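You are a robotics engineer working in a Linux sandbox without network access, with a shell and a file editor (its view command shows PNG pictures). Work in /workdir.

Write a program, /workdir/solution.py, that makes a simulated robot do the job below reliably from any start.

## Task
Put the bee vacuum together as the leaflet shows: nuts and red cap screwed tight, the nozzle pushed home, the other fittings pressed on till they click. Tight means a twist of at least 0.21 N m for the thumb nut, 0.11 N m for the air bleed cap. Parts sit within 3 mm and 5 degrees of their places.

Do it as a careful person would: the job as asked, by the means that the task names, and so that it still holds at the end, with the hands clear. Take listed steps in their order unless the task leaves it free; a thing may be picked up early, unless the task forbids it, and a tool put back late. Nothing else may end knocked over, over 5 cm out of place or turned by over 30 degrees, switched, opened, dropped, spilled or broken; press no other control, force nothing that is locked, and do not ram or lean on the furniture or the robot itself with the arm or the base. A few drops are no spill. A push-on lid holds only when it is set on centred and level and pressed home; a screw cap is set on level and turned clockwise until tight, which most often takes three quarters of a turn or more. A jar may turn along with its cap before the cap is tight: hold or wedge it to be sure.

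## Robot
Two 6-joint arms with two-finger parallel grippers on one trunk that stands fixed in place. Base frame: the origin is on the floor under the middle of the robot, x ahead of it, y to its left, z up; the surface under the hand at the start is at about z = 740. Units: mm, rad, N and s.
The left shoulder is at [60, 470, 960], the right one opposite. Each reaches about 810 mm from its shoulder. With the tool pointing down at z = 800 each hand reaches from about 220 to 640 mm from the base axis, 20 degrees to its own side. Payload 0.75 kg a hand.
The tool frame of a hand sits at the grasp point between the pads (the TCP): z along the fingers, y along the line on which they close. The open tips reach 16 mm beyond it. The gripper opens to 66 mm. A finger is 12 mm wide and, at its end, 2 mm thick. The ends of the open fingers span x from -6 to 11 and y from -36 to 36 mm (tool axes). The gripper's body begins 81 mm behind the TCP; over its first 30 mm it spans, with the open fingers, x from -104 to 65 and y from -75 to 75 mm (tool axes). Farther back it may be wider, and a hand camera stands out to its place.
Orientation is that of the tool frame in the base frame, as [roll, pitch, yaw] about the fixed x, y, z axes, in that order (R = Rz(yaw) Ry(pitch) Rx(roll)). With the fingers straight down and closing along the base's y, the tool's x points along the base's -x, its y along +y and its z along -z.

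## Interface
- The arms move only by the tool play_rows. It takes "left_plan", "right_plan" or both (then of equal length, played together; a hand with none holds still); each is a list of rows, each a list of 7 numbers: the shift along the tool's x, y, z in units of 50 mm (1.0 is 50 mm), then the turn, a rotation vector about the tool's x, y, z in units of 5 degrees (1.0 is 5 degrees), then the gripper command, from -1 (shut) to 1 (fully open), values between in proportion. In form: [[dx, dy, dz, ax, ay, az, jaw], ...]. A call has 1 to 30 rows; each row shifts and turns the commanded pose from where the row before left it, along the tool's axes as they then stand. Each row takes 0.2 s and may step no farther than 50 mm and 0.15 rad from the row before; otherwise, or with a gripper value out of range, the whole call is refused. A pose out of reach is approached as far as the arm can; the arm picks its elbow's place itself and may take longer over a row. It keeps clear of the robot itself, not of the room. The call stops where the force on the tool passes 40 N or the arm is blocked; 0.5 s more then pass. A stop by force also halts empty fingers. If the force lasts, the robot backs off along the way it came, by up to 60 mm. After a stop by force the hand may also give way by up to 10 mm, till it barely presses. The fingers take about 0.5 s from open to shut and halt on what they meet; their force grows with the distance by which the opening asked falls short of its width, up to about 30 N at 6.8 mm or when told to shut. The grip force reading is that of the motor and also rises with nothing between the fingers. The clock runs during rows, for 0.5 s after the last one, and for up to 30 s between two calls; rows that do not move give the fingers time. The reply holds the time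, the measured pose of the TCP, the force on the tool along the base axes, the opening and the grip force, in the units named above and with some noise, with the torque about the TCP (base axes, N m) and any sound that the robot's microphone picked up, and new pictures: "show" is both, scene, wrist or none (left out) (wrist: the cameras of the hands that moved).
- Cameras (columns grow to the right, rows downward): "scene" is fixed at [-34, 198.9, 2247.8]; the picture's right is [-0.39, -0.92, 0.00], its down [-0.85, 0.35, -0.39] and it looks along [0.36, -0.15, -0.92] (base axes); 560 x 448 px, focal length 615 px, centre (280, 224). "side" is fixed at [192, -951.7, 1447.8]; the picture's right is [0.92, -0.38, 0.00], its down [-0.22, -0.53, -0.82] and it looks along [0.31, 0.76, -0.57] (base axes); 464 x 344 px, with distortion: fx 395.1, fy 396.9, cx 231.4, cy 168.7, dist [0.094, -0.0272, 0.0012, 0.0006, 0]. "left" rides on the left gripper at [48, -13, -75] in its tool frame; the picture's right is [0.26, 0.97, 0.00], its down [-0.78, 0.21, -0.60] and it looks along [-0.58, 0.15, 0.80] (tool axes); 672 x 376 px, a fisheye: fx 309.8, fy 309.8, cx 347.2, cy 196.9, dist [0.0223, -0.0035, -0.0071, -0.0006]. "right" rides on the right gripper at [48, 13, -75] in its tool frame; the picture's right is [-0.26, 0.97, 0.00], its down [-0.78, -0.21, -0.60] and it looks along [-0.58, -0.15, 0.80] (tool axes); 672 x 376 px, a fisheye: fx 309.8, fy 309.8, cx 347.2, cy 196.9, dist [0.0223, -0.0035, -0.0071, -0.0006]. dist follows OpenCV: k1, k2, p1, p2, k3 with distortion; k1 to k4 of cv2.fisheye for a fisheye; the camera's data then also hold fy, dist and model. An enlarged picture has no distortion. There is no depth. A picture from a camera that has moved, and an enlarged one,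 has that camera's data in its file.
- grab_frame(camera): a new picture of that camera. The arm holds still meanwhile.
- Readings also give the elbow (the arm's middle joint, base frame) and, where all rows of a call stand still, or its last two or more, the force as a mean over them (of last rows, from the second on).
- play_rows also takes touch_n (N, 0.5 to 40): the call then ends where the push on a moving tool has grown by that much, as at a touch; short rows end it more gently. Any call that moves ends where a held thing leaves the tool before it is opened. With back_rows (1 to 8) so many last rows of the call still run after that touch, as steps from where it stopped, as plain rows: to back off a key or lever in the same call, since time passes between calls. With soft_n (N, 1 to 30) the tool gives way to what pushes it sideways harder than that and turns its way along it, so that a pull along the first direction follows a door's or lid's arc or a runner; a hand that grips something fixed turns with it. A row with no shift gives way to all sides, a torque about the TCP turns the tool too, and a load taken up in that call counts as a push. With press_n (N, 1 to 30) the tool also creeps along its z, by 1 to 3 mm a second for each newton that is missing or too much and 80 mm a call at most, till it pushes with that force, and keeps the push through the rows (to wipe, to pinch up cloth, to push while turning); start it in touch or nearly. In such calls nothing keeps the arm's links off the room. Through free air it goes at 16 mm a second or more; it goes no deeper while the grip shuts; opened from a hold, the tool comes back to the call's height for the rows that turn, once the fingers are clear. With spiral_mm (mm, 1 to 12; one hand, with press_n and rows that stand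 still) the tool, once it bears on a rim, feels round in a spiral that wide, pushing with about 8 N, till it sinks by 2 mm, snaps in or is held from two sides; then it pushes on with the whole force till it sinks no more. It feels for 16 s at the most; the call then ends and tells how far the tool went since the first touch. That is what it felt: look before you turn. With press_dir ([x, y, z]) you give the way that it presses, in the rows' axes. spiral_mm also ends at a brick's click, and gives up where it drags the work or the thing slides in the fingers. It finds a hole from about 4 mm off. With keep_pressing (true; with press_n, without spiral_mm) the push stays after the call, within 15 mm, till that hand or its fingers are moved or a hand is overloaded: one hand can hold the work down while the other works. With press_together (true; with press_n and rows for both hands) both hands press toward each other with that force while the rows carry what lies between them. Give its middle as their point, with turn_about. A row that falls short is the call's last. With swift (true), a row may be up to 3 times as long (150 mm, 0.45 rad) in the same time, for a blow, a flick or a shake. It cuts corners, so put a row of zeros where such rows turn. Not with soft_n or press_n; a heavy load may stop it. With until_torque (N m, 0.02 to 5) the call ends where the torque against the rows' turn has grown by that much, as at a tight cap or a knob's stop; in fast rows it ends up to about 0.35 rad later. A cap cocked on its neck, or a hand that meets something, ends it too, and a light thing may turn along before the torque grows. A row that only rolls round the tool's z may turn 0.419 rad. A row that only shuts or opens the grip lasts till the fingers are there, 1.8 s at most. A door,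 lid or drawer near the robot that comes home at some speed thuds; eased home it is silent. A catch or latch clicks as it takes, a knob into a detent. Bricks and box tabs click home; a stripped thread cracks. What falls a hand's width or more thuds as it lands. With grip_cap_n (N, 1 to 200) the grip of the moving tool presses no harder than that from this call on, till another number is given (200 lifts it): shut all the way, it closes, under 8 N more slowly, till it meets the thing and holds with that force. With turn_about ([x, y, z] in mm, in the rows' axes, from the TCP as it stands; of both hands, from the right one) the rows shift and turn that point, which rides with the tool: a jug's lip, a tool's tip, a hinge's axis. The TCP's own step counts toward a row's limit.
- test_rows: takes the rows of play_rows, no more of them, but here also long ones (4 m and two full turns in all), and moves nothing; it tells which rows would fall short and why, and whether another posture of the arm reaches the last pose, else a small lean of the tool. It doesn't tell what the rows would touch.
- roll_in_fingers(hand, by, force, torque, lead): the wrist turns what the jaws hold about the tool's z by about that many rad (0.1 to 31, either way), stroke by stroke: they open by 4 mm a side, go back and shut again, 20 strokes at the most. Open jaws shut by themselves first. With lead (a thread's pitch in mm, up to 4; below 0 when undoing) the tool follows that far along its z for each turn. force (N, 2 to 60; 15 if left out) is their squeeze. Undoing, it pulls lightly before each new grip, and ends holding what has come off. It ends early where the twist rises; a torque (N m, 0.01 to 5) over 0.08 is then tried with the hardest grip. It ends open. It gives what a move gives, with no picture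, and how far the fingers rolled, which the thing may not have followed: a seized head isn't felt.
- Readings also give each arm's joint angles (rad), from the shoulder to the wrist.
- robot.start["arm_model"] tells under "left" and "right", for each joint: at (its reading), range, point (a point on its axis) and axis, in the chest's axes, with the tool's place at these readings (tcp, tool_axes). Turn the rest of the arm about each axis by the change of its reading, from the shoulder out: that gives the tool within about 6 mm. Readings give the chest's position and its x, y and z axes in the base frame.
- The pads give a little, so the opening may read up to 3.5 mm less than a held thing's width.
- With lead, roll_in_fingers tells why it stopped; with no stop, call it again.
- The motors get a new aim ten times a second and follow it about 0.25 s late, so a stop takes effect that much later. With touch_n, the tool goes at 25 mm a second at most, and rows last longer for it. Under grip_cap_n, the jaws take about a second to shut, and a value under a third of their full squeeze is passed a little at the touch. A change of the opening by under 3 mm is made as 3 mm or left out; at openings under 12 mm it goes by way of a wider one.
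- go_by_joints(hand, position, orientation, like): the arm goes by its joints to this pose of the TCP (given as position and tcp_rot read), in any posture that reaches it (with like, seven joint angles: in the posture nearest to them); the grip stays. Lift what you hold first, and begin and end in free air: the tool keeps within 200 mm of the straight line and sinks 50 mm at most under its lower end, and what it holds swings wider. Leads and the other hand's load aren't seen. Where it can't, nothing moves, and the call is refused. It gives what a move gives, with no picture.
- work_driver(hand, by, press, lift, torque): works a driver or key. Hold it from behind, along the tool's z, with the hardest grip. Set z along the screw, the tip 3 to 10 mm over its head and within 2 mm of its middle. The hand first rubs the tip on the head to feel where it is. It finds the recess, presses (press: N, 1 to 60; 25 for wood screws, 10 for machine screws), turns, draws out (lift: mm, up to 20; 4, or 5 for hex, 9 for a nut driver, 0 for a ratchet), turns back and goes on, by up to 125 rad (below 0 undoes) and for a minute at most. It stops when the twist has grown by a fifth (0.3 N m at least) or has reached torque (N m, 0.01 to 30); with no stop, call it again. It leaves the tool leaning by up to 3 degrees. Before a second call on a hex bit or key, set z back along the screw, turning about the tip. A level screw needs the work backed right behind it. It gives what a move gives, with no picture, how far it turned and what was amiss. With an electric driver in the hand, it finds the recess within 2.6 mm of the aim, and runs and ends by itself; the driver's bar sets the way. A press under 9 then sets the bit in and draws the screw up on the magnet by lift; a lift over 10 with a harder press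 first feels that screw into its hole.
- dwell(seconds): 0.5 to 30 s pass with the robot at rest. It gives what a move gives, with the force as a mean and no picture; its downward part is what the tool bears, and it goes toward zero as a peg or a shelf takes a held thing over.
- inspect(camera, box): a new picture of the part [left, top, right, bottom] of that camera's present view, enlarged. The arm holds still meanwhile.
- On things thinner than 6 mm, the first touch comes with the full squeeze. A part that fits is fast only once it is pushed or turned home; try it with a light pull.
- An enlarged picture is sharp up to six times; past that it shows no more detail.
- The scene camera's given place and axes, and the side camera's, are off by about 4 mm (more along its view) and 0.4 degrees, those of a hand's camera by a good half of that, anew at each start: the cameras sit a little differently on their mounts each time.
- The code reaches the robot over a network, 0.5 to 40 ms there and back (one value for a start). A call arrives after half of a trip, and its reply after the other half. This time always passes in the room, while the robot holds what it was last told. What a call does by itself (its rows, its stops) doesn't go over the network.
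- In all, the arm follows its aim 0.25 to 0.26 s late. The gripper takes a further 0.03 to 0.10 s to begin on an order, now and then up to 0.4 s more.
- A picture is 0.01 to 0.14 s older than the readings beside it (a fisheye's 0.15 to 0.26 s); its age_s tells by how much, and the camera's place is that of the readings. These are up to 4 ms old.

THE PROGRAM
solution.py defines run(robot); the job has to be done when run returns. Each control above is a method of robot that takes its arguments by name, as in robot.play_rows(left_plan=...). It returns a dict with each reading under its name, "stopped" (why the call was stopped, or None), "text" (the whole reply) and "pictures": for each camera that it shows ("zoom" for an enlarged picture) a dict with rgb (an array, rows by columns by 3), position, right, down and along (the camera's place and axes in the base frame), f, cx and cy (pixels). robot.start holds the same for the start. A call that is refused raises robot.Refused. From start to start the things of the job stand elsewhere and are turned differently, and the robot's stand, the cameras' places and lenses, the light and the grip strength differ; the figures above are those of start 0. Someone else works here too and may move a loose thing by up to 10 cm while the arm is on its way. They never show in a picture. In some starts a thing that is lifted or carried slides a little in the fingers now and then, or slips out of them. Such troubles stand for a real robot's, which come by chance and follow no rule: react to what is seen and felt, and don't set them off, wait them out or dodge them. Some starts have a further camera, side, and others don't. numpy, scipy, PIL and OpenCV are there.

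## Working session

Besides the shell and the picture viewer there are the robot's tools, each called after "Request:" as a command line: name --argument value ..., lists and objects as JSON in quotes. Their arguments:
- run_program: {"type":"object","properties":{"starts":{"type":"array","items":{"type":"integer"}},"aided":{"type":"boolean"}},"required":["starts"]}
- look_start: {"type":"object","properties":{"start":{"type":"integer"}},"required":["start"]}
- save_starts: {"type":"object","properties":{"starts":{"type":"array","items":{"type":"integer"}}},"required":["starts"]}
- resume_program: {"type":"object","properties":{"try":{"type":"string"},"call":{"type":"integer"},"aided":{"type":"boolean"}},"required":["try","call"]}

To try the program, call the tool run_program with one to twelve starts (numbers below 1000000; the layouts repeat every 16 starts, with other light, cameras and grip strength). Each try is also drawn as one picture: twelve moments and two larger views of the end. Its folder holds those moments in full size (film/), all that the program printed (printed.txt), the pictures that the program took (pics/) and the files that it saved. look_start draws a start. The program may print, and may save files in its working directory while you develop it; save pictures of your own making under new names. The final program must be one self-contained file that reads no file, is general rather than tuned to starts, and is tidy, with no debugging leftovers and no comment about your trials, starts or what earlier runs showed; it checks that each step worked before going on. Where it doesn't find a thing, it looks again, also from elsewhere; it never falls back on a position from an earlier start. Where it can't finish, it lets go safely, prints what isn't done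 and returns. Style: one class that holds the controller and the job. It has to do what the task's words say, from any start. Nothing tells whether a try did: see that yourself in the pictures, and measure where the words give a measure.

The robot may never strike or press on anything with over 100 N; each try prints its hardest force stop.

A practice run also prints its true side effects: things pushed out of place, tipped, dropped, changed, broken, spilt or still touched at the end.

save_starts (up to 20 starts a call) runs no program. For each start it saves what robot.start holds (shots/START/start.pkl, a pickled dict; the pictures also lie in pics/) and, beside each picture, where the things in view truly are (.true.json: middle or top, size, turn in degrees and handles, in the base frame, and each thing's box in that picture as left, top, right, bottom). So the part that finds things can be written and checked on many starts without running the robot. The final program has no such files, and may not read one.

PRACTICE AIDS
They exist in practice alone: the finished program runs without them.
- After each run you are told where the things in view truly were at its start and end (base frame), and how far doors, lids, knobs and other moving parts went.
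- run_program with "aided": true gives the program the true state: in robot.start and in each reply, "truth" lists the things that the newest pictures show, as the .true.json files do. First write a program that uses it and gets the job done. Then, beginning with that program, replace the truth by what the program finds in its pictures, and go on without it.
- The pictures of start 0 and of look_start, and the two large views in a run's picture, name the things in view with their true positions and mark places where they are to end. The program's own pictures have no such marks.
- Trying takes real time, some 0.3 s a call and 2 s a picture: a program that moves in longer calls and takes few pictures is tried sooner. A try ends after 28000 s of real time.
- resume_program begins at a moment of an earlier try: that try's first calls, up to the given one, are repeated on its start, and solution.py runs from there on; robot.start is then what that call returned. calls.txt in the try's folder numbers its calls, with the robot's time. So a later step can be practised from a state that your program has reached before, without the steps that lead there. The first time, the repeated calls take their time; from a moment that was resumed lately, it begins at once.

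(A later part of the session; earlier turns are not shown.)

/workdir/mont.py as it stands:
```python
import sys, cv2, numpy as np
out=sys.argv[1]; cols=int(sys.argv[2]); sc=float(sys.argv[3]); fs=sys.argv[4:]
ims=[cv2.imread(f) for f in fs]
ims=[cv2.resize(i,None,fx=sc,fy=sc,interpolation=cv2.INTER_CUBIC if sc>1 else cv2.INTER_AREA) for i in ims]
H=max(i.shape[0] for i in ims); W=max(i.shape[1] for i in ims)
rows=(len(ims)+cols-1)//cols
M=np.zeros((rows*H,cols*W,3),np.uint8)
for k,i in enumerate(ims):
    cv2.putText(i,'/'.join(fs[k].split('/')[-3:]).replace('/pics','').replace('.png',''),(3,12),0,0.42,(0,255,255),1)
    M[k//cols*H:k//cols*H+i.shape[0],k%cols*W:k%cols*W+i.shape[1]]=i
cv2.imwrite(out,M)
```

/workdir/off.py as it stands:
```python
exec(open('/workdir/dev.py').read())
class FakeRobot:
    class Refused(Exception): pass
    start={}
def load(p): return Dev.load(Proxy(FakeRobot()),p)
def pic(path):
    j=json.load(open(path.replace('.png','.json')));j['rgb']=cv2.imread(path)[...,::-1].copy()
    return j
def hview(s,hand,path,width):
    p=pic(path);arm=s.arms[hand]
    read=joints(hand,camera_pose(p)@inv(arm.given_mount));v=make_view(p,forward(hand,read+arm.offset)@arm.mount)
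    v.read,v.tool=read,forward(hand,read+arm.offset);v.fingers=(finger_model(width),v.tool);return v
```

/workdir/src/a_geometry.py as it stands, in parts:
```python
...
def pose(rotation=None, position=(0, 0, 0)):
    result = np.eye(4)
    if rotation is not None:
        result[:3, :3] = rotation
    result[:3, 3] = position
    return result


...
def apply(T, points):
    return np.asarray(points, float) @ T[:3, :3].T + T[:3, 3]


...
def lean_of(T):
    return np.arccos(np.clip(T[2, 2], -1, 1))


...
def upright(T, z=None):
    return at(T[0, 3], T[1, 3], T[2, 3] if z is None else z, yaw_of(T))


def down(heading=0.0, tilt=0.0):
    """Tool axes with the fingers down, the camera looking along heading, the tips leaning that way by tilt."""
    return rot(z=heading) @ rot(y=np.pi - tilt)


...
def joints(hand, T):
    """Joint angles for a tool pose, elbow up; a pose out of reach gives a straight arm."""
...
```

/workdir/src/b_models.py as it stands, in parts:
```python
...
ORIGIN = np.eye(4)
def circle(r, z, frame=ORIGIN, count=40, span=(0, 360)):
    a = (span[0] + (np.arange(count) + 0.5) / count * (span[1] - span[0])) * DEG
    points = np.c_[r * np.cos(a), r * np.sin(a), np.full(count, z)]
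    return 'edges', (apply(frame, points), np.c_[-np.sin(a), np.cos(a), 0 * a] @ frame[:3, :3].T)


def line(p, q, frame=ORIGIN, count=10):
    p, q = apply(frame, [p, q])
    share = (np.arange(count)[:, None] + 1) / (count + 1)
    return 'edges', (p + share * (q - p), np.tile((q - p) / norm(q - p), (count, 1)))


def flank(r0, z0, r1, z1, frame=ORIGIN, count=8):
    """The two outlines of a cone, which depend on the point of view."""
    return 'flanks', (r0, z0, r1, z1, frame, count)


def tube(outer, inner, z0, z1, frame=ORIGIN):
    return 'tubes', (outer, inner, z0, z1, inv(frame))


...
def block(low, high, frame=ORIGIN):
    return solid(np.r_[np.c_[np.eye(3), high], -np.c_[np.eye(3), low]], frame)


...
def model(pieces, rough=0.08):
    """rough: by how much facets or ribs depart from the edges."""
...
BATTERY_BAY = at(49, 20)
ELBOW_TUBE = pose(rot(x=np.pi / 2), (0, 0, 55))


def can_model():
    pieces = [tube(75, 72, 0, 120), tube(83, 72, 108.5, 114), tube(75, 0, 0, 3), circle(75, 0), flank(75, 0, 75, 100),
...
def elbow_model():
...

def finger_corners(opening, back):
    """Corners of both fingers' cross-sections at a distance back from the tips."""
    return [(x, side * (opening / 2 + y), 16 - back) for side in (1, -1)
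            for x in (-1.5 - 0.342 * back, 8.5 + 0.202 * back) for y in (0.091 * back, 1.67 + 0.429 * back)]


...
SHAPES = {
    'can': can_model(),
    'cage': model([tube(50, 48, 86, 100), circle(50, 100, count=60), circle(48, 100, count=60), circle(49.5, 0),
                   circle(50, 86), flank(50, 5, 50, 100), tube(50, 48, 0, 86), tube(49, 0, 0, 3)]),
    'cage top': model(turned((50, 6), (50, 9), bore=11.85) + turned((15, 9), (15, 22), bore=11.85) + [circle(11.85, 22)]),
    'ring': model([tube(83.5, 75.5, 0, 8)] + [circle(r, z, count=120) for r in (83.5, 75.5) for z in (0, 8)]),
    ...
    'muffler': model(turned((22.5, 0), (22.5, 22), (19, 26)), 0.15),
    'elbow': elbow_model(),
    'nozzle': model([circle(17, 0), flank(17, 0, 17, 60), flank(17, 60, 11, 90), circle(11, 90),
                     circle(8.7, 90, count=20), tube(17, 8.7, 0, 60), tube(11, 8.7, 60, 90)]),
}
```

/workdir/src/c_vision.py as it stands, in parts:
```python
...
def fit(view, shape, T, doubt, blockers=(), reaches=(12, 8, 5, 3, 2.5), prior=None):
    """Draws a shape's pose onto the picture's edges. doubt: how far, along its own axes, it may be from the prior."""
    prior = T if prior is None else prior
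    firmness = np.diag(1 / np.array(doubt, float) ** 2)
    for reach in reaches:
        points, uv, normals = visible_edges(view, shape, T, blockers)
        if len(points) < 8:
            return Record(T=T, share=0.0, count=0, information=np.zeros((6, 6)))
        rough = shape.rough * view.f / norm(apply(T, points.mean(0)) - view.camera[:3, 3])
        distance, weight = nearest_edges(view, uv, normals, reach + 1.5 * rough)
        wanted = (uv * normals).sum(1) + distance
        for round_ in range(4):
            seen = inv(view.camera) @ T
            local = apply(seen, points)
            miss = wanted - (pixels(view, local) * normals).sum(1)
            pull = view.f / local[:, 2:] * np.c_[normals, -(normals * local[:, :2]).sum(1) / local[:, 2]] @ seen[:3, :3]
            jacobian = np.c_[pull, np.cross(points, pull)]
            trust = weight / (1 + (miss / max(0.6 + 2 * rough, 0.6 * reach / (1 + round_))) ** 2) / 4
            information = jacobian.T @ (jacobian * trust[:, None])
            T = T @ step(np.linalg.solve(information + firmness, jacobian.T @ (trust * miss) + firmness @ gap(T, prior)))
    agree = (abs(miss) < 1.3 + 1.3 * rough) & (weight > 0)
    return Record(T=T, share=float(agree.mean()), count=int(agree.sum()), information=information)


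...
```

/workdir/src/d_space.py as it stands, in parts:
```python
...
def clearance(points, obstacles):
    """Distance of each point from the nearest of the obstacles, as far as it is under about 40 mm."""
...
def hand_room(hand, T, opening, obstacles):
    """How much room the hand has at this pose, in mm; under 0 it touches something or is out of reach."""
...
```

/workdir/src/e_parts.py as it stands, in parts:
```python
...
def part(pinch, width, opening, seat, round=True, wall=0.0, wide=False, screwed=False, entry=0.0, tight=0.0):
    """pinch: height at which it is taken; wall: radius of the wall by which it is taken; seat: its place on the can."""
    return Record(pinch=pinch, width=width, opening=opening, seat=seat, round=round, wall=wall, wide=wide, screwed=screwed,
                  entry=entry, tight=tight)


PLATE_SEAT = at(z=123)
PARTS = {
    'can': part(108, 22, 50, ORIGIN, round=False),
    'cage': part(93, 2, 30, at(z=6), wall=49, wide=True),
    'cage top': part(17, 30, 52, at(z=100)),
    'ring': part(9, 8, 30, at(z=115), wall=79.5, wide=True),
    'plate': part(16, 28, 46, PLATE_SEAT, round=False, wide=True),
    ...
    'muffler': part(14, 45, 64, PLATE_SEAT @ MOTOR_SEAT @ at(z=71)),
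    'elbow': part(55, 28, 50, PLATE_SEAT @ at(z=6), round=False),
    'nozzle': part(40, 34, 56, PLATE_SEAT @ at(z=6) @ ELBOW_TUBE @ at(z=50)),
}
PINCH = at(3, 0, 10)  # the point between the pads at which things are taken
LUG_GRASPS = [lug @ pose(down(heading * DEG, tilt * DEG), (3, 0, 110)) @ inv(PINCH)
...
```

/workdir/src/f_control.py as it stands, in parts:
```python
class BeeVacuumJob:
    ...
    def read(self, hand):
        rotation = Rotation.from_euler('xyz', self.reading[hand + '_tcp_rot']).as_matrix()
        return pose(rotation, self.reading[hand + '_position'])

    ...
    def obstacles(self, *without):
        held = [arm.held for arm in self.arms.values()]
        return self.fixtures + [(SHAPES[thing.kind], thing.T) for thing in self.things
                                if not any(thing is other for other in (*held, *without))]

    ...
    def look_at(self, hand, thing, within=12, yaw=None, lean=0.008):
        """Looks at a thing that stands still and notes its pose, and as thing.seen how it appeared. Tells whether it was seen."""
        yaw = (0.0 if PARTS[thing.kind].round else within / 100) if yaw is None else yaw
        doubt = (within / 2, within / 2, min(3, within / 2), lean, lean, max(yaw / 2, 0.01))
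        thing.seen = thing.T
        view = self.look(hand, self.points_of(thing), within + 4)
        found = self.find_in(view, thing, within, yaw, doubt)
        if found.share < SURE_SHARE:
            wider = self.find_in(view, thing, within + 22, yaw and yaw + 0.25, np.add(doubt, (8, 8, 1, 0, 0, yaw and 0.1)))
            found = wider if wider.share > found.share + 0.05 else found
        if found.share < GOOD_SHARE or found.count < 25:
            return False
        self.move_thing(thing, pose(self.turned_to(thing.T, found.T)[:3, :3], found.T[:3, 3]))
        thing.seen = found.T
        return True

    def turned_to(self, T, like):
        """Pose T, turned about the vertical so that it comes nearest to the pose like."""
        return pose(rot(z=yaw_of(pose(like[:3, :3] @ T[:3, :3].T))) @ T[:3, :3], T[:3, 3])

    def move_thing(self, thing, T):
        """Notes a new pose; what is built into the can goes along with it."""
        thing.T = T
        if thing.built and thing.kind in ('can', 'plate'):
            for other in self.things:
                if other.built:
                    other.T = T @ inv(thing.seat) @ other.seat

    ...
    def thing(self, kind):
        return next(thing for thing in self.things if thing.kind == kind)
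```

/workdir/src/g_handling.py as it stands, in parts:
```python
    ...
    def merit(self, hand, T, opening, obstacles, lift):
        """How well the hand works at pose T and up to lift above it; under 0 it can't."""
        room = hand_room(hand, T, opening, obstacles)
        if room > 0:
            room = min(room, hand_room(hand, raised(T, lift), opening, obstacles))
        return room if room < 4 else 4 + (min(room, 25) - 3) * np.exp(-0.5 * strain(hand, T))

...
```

View /workdir/v/a.png

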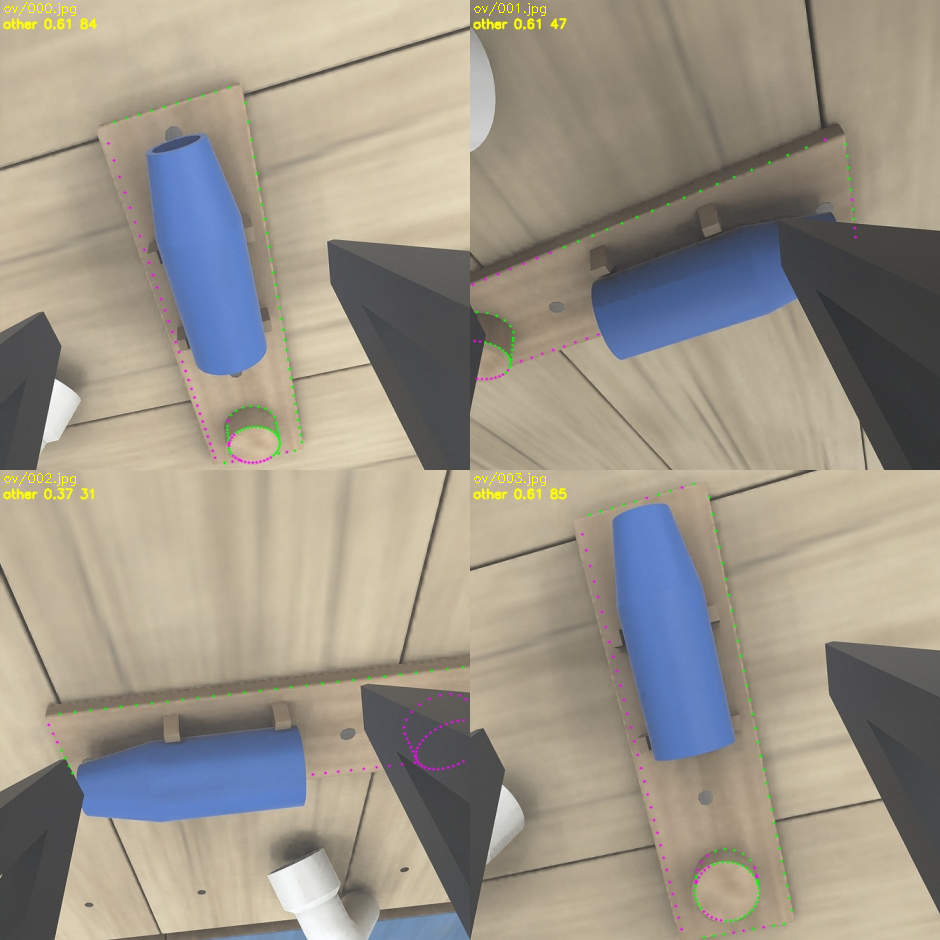

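```bash
cd /workdir && python3 -c "
import cv2,numpy as np
for n in range(16):
  print(n,[(c,int(np.percentile(cv2.imread(f'shots/{n}/pics/000_{c}.png')[...,2],80)),round(float((cv2.imread(f'shots/{n}/pics/000_{c}.png').min(2)>250).mean()),2)) for c in('left','right','scene')])
"; python3 mont.py v/a.png 2 1 shots/7/pics/000_right.png shots/9/pics/000_right.png shots/1/pics/000_left.png shots/4/pics/000_right.png
```

```text
0 [('left', 203, 0.0), ('right', 204, 0.0), ('scene', 207, 0.0)]
1 [('left', 250, 0.01), ('right', 217, 0.0), ('scene', 220, 0.0)]
2 [('left', 205, 0.0), ('right', 200, 0.0), ('scene', 171, 0.0)]
3 [('left', 188, 0.0), ('right', 198, 0.0), ('scene', 197, 0.0)]
4 [('left', 228, 0.0), ('right', 184, 0.0), ('scene', 197, 0.0)]
5 [('left', 212, 0.0), ('right', 226, 0.0), ('scene', 232, 0.0)]
6 [('left', 197, 0.0), ('right', 186, 0.0), ('scene', 203, 0.0)]
7 [('left', 197, 0.0), ('right', 255, 0.1), ('scene', 195, 0.0)]
8 [('left', 187, 0.0), ('right', 206, 0.0), ('scene', 194, 0.0)]
9 [('left', 229, 0.0), ('right', 249, 0.06), ('scene', 204, 0.0)]
10 [('left', 191, 0.0), ('right', 203, 0.0), ('scene', 189, 0.0)]
11 [('left', 223, 0.0), ('right', 209, 0.0), ('scene', 228, 0.0)]
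12 [('left', 213, 0.0), ('right', 209, 0.0), ('scene', 199, 0.0)]
13 [('left', 232, 0.0), ('right', 214, 0.0), ('scene', 237, 0.01)]
14 [('left', 212, 0.0), ('right', 215, 0.0), ('scene', 206, 0.0)]
15 [('left', 198, 0.0), ('right', 205, 0.0), ('scene', 209, 0.0)]
```

View /workdir/v/a.png

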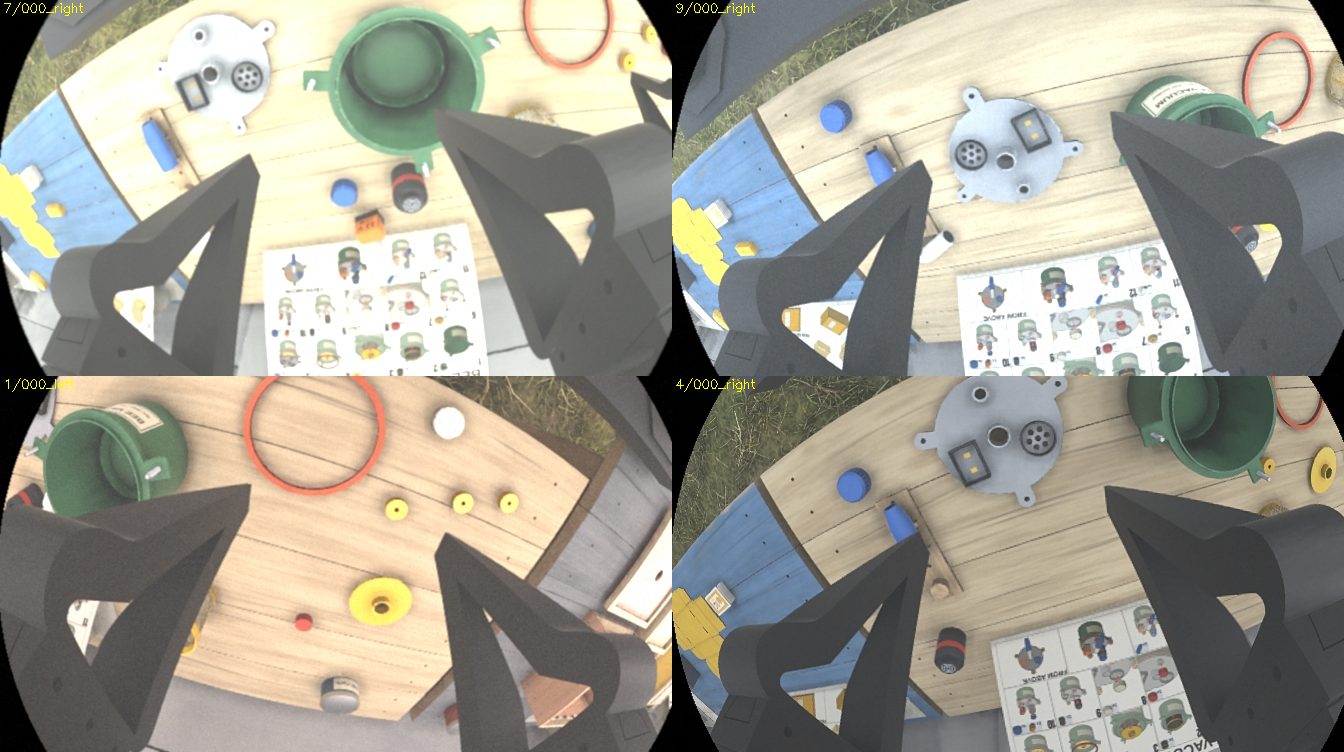

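```bash
cd /workdir && for r in 018 020 024 037 038 039; do echo "--- $r"; grep -E "press d|take|short|heard|TRUE|measured" runs/${r}_start4/printed.txt | cut -c1-150 | awk '/press d/{printf "%s/%s/%s ", $3,$5,$7; next}{print}' ; done
```

```text
--- 018
 take cage left at [660.04  75.73] tilt 34 clock 125.4
 take cage left at [578.44 120.69] tilt 0 clock 169.8
-10.3/0/2.1 -6.2/0/1.1 -2.1/0/1.0 -0.2/0/2.8 0.1/0/3.7 0.6/2/10.8 short -0.5793877069419295
   measured cage (array([-0.84,  1.59,  5.91]), 'lean 0.2')
   TRUE on can cage [-1.2  1.5  6. ] tilt 0 yaw -69
 take cage top left at [569.62 238.54] tilt 12 clock 234.9
-5.4/0/1.4 -3.9/0/-0.3 -2.4/0/-1.0 -1.6/0/-0.2 -1.1/0/-0.5 -0.4/8/9.3 -0.4/8/9.2   [133 play_rows] heard: snap
0.7/16/16.7 0.7/16/16.8 0.7/19/15.3 0.8/22/18.7 0.8/24/22.5 short -0.797710240062429
   measured cage top (array([-1.82,  0.75, 99.58]), 'lean 0.3')
   TRUE on can cage top [ -1.2   1.5 100. ] tilt 0 yaw 41
--- 020
 take ring left at [394.74 161.33] tilt 0 clock 287.0
-6.1/0/-0.9 -1.2/0/4.9 -1.2/0/6.5 short 1.192475512190299
   measured ring (array([  0.93,  -0.6 , 115.26]), 'lean 0.3')
   TRUE on can ring [  1.4  -0.  115. ] tilt 0 yaw 75
--- 024
 take plate right at [ 378.24 -359.49] tilt 24 clock 459.3
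-12.7/0/1.4 -12.2/0/0.6 -6.8/4/2.4 -2.3/4/3.0 1.5/4/5.2 2.3/4/12.1 2.3/4/10.6 short -2.3471482540320494
   measured plate (array([  0.05,   0.08, 120.86]), 'lean 0.3')
   TRUE on can plate [ -0.8   0.5 122.8] tilt 0 yaw 0
   TRUE on can ring [  0.7  -0.1 115. ] tilt 0 yaw 74
 take nut left at [458.94 402.09] tilt 0 clock 501.4
-9.8/0/4.2 -9.8/0/1.1 -9.8/2/6.8 short 9.820279359405617
  [67 roll_in_fingers] heard: thud | fingers rolled: 1.745 | strokes: 2 | stopped: the grip shut on nothing
   TRUE on can nut [-79.9 -89.9   0. ] tilt 0 yaw 46
--- 037
--- 038
 take filter left at [411.87 307.09] tilt 0 clock 1160.5
-11.8/0/0.5 -6.3/8/4.5 -0.4/8/1.7 0.3/8/14.9 0.3/8/15.6 0.4/16/18.6 0.5/24/27.1 0.5/26/26.1 0.5/28/29.4 short -0.5472282950303224
   measured filter (array([-44.54,  25.02, 129.13]), 'lean 0.2')
   TRUE on can filter [-43.4  25.9 129. ] tilt 0 yaw 59
 take motor right at [ 687.92 -573.81] tilt 24 clock 1205.0
-14.8/0/1.7 -10.9/0/2.1 -8.4/0/2.5 -6.1/0/2.1 -4.5/0/3.3 -1.5/0/3.3 -1.3/0/9.7 -1.3/8/14.3 -1.2/16/21.8   [72 play_rows] heard: snap
-0.4/21/24.9 short 0.3939696954162173
   measured motor (array([-44.3 ,  23.93, 129.74]), 'lean 0.0')
   TRUE on can motor [-43.4  25.9 129.5] tilt 0 yaw 178
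 take battery right at [ 584.2  -129.56] tilt 24 clock 1260.6
 take battery left at [301.31 -39.87] tilt 24 clock 1292.7
  [113 play_rows] left hand out of reach, approached as far as the arm can: row 12 (row 12: the arm is stretched; short by 7.0 mm and 0.035 rad)
  [125 play_rows] left hand out of reach, approached as far as the arm can: row 2 (row 2: the arm would meet the robot's body; short by 20.0 mm and 0.
  [126 play_rows] left hand out of reach, approached as far as the arm can: row 1 (row 1: the arm would meet the robot's body; short by 39.0 mm and 0.
  [134 play_rows] left hand out of reach, approached as far as the arm can: row 1 (row 1: the arm would meet the robot's body; short by 43.0 mm and 0.
-9.8/0/-0.3 -8.9/8/0.1 -8.6/8/-2.8 -7.5/16/-4.7 -7.7/16/-4.0 -5.4/24/-5.5 -6.5/24/-5.5 -5.9/32/-5.5 -4.7/40/-5.7 -4.7/40/-6.0 -3.0/48/-5.4 -3.2/48/-6.4 short 3.2458287558554275
  [148 play_rows] left hand out of reach, approached as far as the arm can: row 5 (row 5: the arm would meet the robot's body; short by 10.0 mm and 0.
   measured battery None
 take muffler right at [ 356.63 -571.84] tilt 24 clock 1359.0
  [152 play_rows] left hand out of reach, approached as far as the arm can: row 4 (row 4: the arm would meet the robot's body; short by 10.0 mm and 0.
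  [153 play_rows] left hand out of reach, approached as far as the arm can: row 7 (row 7: the arm would meet the robot's body; short by 12.0 mm and 0.
-3.1/0/0.7 -3.0/0/6.3   [188 play_rows] heard: snap
-1.9/8/11.5 short 1.938828945084424
   measured muffler (array([-44.07,  23.84, 194.15]), 'lean 0.1')
   TRUE on can muffler [-43.8  25.  194. ] tilt 0 yaw -106
--- 039
 take battery right at [ 584.2  -129.56] tilt 24 clock 1261.7
 take battery left at [300.11 -40.31] tilt 24 clock 1305.3
-10.0/0/4.8 -8.7/0/4.9 -8.6/0/5.9 -6.6/8/8.8 -6.1/8/10.0   [58 play_rows] heard: snap
-1.4/16/13.2 short 1.3813732804725305
   measured battery (array([ 48.96,  20.  , 129.96]), 'lean 2.1')
   TRUE on can battery [ 48.7  20.5 130. ] tilt 2 yaw 178
 take muffler right at [ 356.63 -571.84] tilt 24 clock 1360.0
-9.2/0/2.2 -6.5/0/0.2 -6.7/0/0.6 -0.8/8/6.0 -0.3/8/10.9   [97 play_rows] heard: snap
0.2/16/17.2 short -0.16807662050769068
   measured muffler (array([-44.08,  23.94, 194.25]), 'lean 0.1')
   TRUE on can muffler [-43.8  25.  194. ] tilt 0 yaw -105
```

```bash
cd /workdir && python3 - <<'E'
import re
def sub(f,a,b,n=1):
    s=open(f).read();assert s.count(a)>=1,(f,a);open(f,'w').write(s.replace(a,b) if n==0 else s.replace(a,b,n))
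sub('src/b_models.py',"ELBOW_TUBE = pose(rot(x=np.pi / 2), (0, 0, 55))\n","ELBOW_TUBE = pose(rot(x=np.pi / 2), (0, 0, 55))\nPEG = at(65, 0, 8)\nCRADLE = pose(rot(y=-np.pi / 2), (0, 1, 25))\n")
sub('src/b_models.py',"def finger_corners(",'''def board_model():
    pieces = [block((-100, -27.7, 0), (93, 27.7, 8)), tube(14, 0, 0, 16, PEG), circle(14, 16, PEG), circle(14, 0, PEG, 20),
              flank(14, 0, 14, 16, PEG, 5), circle(2.9, 8, at(25), 8), circle(2.9, 8, at(-91), 8)]
    pieces += [line((-100, y, 8), (93, y, 8), count=24) for y in (-27.7, 27.7)]
    pieces += [line((x, -27.7, 8), (x, 27.7, 8)) for x in (-100, 93)]
    pieces += [block((x - 3, -22, 8), (x + 3, 22, 15)) for x in (-49, -5.5)]
    return model(pieces, 0.15)


def finger_corners(''')
sub('src/b_models.py',"    'elbow': elbow_model(),\n","    'elbow': elbow_model(),\n    'board': board_model(),\n")
sub('src/c_vision.py','''doubt: how far, along its own axes, it may be from the prior."""
    prior = T if prior is None else prior
    firmness = np.diag(1 / np.array(doubt, float) ** 2)
''','''doubt: how far, along the base's axes, it may be from the prior."""
    prior = T if prior is None else prior
    axes = np.kron(np.eye(2), prior[:3, :3]) / np.array(doubt, float)[:, None]
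    firmness = axes.T @ axes
''')
sub('src/e_parts.py',"    'elbow': part(55, 28, 50, PLATE_SEAT @ at(z=6), round=False),\n","    'elbow': part(33, 28, 50, PLATE_SEAT @ at(z=6), round=False, entry=20),\n    'board': part(0, 0, 0, ORIGIN, round=False),\n")
sub('src/e_parts.py',"PINCH = at(3, 0, 10)","PINCH = at(3, 0, 10)")
s=open('src/e_parts.py').read()
s+='''

def elbow_grasps(tilt):
    """By its upright leg, with the hand over the tube, the elbow can be pressed on in one go."""
    return [pose(down(-np.pi / 2, -tilt), (0, 0, PARTS['elbow'].pinch)) @ inv(PINCH)]


TUBE_GRASPS = [pose(rot(y=roll * DEG) @ down(side * np.pi / 2, side * pitch * DEG), (0, -out, 55)) @ inv(PINCH)
               for out in (22, 38) for roll in (0, -25, 25, -65, 65) for pitch in (15, 0, -15, -30, -45, -60) for side in (1, -1)]
'''
open('src/e_parts.py','w').write(s)
sub('src/f_control.py','''        yaw = (0.0 if PARTS[thing.kind].round else within / 100) if yaw is None else yaw
''','''        lying = lean_of(thing.T) > 0.2
        yaw = (0.0 if PARTS[thing.kind].round and not lying else within / 100) if yaw is None else yaw
        lean = 0.1 if thing.kind == 'elbow' else lean
''')
sub('src/f_control.py','''        self.move_thing(thing, pose(self.turned_to(thing.T, found.T)[:3, :3], found.T[:3, 3]))
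''','''        self.move_thing(thing, found.T if lean > 0.05 else pose(self.turned_to(thing.T, found.T)[:3, :3], found.T[:3, 3]))
''')
E
cat > t2.py <<'E'
exec(open('/workdir/off.py').read())
s=load('/workdir/runs/040_start4/ck_looked.pkl');can=s.thing('can');el=s.thing('elbow');nz=s.thing('nozzle')
el.T=pose(rot(z=33*DEG)@rot(x=37*DEG),(504.9,-629,750.4));nz.T=pose(rot(y=-np.pi/2),(500,-531.5,764.3))
b=Record(kind='board',T=upright(nz.T@inv(CRADLE),TABLE),built=False);s.things.append(b);print(b.T)
ob=s.obstacles(el)
for h in HANDS:
  for tilt in(20,30,40,50,60):
    g=elbow_grasps(tilt*DEG)[0];T=can.T@PARTS['elbow'].seat@g
    print(h,tilt,hand_room(h,T,36,ob),s.merit(h,T,36,ob,42),joints(h,T),clearance(apply(g,HAND_BODY),[(SHAPES['elbow'],ORIGIN)]).min(),[int(s.merit(h,b.T@PEG@at(yaw=y*DEG)@g,50,ob,25)) for y in range(0,360,30)])
for g in TUBE_GRASPS:
    m=s.merit('right',el.T@g,50,ob,25)
    if m>7: print(g[:3,3],g[:3,2],g[:3,0],round(m),[int(s.merit('right',b.T@PEG@at(yaw=y*DEG)@g,36,ob,25)) for y in range(0,360,30)])
E
python3 t2.py | cut -c1-220 | head -60
```

```text
[[   1.     0.     0.   500. ]
 [   0.     1.     0.  -532.5]
 [   0.     0.     1.   740. ]
 [   0.     0.     0.     1. ]]
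left 20 -100.0 -100.0 [-0.9   1.15  0.2   0.12  2.13  0.36] 36.51526304514226 [-100, -100, -100, -100, -100, -100, -100, -100, -100, -100, -100, -100]
left 30 -100.0 -100.0 [-0.92  1.18  0.2   0.19  2.26  0.38] 24.051127891079428 [-100, -100, -100, -100, -100, -100, -100, -100, -100, -100, -100, -100]
left 40 -100.0 -100.0 [-0.93  1.22  0.2   0.26  2.38  0.41] 15.653737917423761 [-100, -100, -100, -100, -100, -100, -100, -100, -100, -100, -100, -100]
left 50 -100.0 -100.0 [-0.94  1.27  0.2   0.35  2.5   0.46] 19.135973491915493 [-100, -100, -100, -100, -100, -100, -100, -100, -100, -100, -100, -100]
left 60 -100.0 -100.0 [-0.95  1.31  0.2   0.47  2.62  0.54] 8.707165185056011 [-100, -100, -100, -100, -100, -100, -100, -100, -100, -100, -100, -100]
right 20 -100.0 -100.0 [0.91 1.15 0.2  0.3  1.6  2.16] 36.51526304514226 [17, 20, 23, 25, 21, 18, 16, 15, 13, 12, 14, 15]
right 30 1.9056418825261652 -100.0 [0.86 0.99 0.56 0.47 1.35 2.03] 24.051127891079428 [17, 19, -100, -100, -100, 18, 16, 14, 10, -100, 12, 15]
right 40 5.4359271586784 5.095933341160622 [0.82 0.9  0.8  0.67 1.18 1.85] 15.653737917423761 [16, -100, -100, -100, -100, 17, 15, 13, 9, -100, 11, 14]
right 50 6.142386885270319 5.323071874398099 [0.78 0.87 0.95 0.91 1.09 1.64] 19.135973491915493 [15, -100, -100, -100, -100, -100, 15, 13, -100, -100, 11, 14]
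right 60 6.447551699945912 5.354952394632961 [0.74 0.88 1.04 1.15 1.07 1.43] 8.707165185056011 [5, -100, -100, -100, -100, -100, 5, 5, -100, -100, 5, 5]
[  0.   -16.51  63.88] [-0.   -0.26 -0.97] [-0.   -0.97  0.26] 14 [17, 15, 14, 13, 15, 16, 17, 20, 23, 25, 21, 19]
[  0.   -22.31  65.44] [ 0.   -0.26 -0.97] [-0.    0.97 -0.26] 22 [16, 18, 21, 24, 20, 17, 15, 15, 14, -100, 14, 15]
[  0.   -14.4   62.16] [-0.   -0.5  -0.87] [-0.   -0.87  0.5 ] 15 [16, 14, 11, 10, 13, 15, 16, 19, 21, 21, 20, 18]
[ -0.   -19.6   65.16] [ 0.   -0.5  -0.87] [-0.    0.87 -0.5 ] 23 [14, 14, 14, 16, 15, 14, 14, 14, 14, -100, 14, 14]
[  0.   -12.81  59.95] [-0.   -0.71 -0.71] [-0.   -0.71  0.71] 15 [15, 13, 9, -100, 11, 14, 15, -100, -100, -100, -100, 16]
[ -0.   -17.05  64.19] [ 0.   -0.71 -0.71] [-0.    0.71 -0.71] 22 [12, 11, 8, -100, 10, 12, 12, 10, -100, -100, -100, 13]
[  0.   -11.84  57.4 ] [-0.   -0.87 -0.5 ] [-0.   -0.5   0.87] 14 [14, 12, -100, -100, 9, 13, 15, -100, -100, -100, -100, -100]
[ -0.   -14.84  62.6 ] [ 0.   -0.87 -0.5 ] [-0.    0.5  -0.87] 17 [11, 9, -100, -100, 6, 10, 11, -100, -100, -100, -100, -100]
[ -4.23 -19.    64.06] [ 0.42  0.   -0.91] [-0. -1. -0.] 12 [13, 12, -100, 12, 14, 10, 15, 19, 19, 19, 20, 16]
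[ -4.23 -25.    64.06] [ 0.42 -0.   -0.91] [-0.  1. -0.] 19 [15, 19, 20, 20, 19, 9, 15, 15, 13, 12, 8, 12]
[ -3.75 -16.51  63.05] [ 0.41 -0.26 -0.88] [-0.11 -0.97  0.23] 12 [13, 11, -100, 12, 13, 15, 10, 11, 20, 20, 20, 17]
[ -4.41 -22.31  64.46] [ 0.41 -0.26 -0.88] [ 0.11  0.97 -0.23] 19 [11, 15, 19, 18, 17, 17, 10, 13, 14, 12, 8, 12]
[ -3.03 -14.4   61.49] [ 0.37 -0.5  -0.78] [-0.21 -0.87  0.45] 13 [15, 7, -100, 11, 13, 14, -100, -100, -100, 20, 19, 17]
[ -4.29 -19.6   64.21] [ 0.37 -0.5  -0.78] [ 0.21  0.87 -0.45] 20 [11, 6, 7, 14, 15, 15, -100, -100, -100, 8, 11, 11]
[ -2.09 -12.81  59.49] [ 0.3  -0.71 -0.64] [-0.3  -0.71  0.64] 13 [15, 11, -100, 9, 12, 13, -100, -100, -100, -100, 13, 17]
[ -3.88 -17.05  63.33] [ 0.3  -0.71 -0.64] [ 0.3   0.71 -0.64] 20 [10, 7, -100, 9, 12, 13, -100, -100, -100, -100, 11, 11]
[ -1.02 -11.84  57.18] [ 0.21 -0.87 -0.45] [-0.37 -0.5   0.78] 11 [13, 9, -100, -100, 9, 11, -100, -100, -100, -100, -100, 14]
[ -3.21 -14.84  61.89] [ 0.21 -0.87 -0.45] [ 0.37  0.5  -0.78] 13 [9, -100, -100, -100, 9, 12, -100, -100, -100, -100, -100, 10]
[  3.03 -14.4   61.49] [-0.37 -0.5  -0.78] [ 0.21 -0.87  0.45] 14 [15, 13, 12, 9, -100, 11, 16, 18, 21, -100, -100, -100]
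[  4.29 -19.6   64.21] [-0.37 -0.5  -0.78] [-0.21  0.87 -0.45] 21 [15, 15, 14, 12, -100, 9, 11, 11, -100, -100, -100, -100]
[  2.09 -12.81  59.49] [-0.3  -0.71 -0.64] [ 0.3  -0.71  0.64] 14 [14, 13, 11, -100, -100, 13, 16, 18, -100, -100, -100, -100]
[  3.88 -17.05  63.33] [-0.3  -0.71 -0.64] [-0.3   0.71 -0.64] 20 [14, 13, 11, -100, -100, 9, 10, 11, -100, -100, -100, -100]
[  1.02 -11.84  57.18] [-0.21 -0.87 -0.45] [ 0.37 -0.5   0.78] 13 [11, 10, -100, -100, -100, 10, 13, -100, -100, -100, -100, -100]
[  3.21 -14.84  61.89] [-0.21 -0.87 -0.45] [-0.37  0.5  -0.78] 17 [12, 11, -100, -100, -100, 7, 10, -100, -100, -100, -100, -100]
[ -9.46 -22.31  59.41] [ 0.88 -0.26 -0.41] [ 0.23  0.97 -0.11] 8 [-100, -100, 11, 14, -100, -100, -100, -100, -100, 11, 10, -100]
[ -6.49 -14.4   58.03] [ 0.78 -0.5  -0.37] [-0.45 -0.87  0.21] 9 [-100, -100, -100, 9, 7, -100, -100, -100, -100, -100, 12, 10]
[ -9.21 -19.6   59.29] [ 0.78 -0.5  -0.37] [ 0.45  0.87 -0.21] 13 [-100, -100, -100, 11, -100, -100, -100, -100, -100, -100, 9, 8]
[  4.49 -12.81  57.09] [-0.64 -0.71 -0.3 ] [ 0.64 -0.71  0.3 ] 11 [-100, -100, 6, -100, -100, -100, 4, 7, -100, -100, -100, -100]
[  8.33 -17.05  58.88] [-0.64 -0.71 -0.3 ] [-0.64  0.71 -0.3 ] 18 [-100, -100, 7, -100, -100, -100, 1, 6, -100, -100, -100, -100]
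[  2.18 -11.84  56.02] [-0.45 -0.87 -0.21] [ 0.78 -0.5   0.37] 8 [-100, 0, 0, -100, -100, -100, 0, -100, -100, -100, -100, -100]
[  6.89 -14.84  58.21] [-0.45 -0.87 -0.21] [-0.78  0.5  -0.37] 13 [-100, 2, 2, -100, -100, -100, 2, -100, -100, -100, -100, -100]
[  0.   -32.51  63.88] [-0.   -0.26 -0.97] [-0.   -0.97  0.26] 14 [16, 15, 14, 13, 14, 16, 17, 20, 23, 25, 21, 18]
[  0.   -38.31  65.44] [ 0.   -0.26 -0.97] [-0.    0.97 -0.26] 15 [16, 18, 22, 24, 20, 17, 16, 15, 14, -100, 14, 15]
[  0.   -30.4   62.16] [-0.   -0.5  -0.87] [-0.   -0.87  0.5 ] 15 [15, 14, 11, 10, 13, 15, 16, 19, 22, 24, 20, 17]
[ -0.   -35.6   65.16] [ 0.   -0.5  -0.87] [-0.    0.87 -0.5 ] 23 [14, 14, 15, 16, 15, 14, 14, 14, 14, -100, 14, 14]
[  0.   -28.81  59.95] [-0.   -0.71 -0.71] [-0.   -0.71  0.71] 15 [15, 13, 9, -100, 11, 14, 15, 17, -100, -100, -100, 16]
[ -0.   -33.05  64.19] [ 0.   -0.71 -0.71] [-0.    0.71 -0.71] 22 [12, 11, 8, -100, 10, 12, 12, 13, -100, -100, -100, 13]
[  0.   -27.84  57.4 ] [-0.   -0.87 -0.5 ] [-0.   -0.5   0.87] 14 [14, 12, -100, -100, 7, 13, 14, -100, -100, -100, -100, 9]
[ -0.   -30.84  62.6 ] [ 0.   -0.87 -0.5 ] [-0.    0.5  -0.87] 18 [11, 9, -100, -100, 5, 10, 11, -100, -100, -100, -100, 9]
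[ -4.23 -35.    64.06] [ 0.42  0.   -0.91] [-0. -1. -0.] 9 [13, 12, -100, 12, 12, -100, 16, 19, 19, 19, 19, 15]
[ -3.75 -32.51  63.05] [ 0.41 -0.26 -0.88] [-0.11 -0.97  0.23] 12 [13, 11, -100, 12, 13, 15, 13, 19, 20, 20, 20, 17]
[ -4.41 -38.31  64.46] [ 0.41 -0.26 -0.88] [ 0.11  0.97 -0.23] 19 [11, 15, 19, 18, 17, 17, 13, 16, 14, 12, -100, 12]
[ -3.03 -30.4   61.49] [ 0.37 -0.5  -0.78] [-0.21 -0.87  0.45] 13 [15, -100, 6, 11, 13, 14, 10, -100, -100, 21, 19, 17]
[ -4.29 -35.6   64.21] [ 0.37 -0.5  -0.78] [ 0.21  0.87 -0.45] 20 [11, -100, 9, 15, 15, 15, 10, -100, -100, 11, 9, 11]
[ -2.09 -28.81  59.49] [ 0.3  -0.71 -0.64] [-0.3  -0.71  0.64] 13 [14, 10, -100, 9, 12, 13, -100, -100, -100, -100, 19, 17]
[ -3.88 -33.05  63.33] [ 0.3  -0.71 -0.64] [ 0.3   0.71 -0.64] 20 [10, 7, -100, 9, 12, 13, -100, -100, -100, -100, 11, 11]
```

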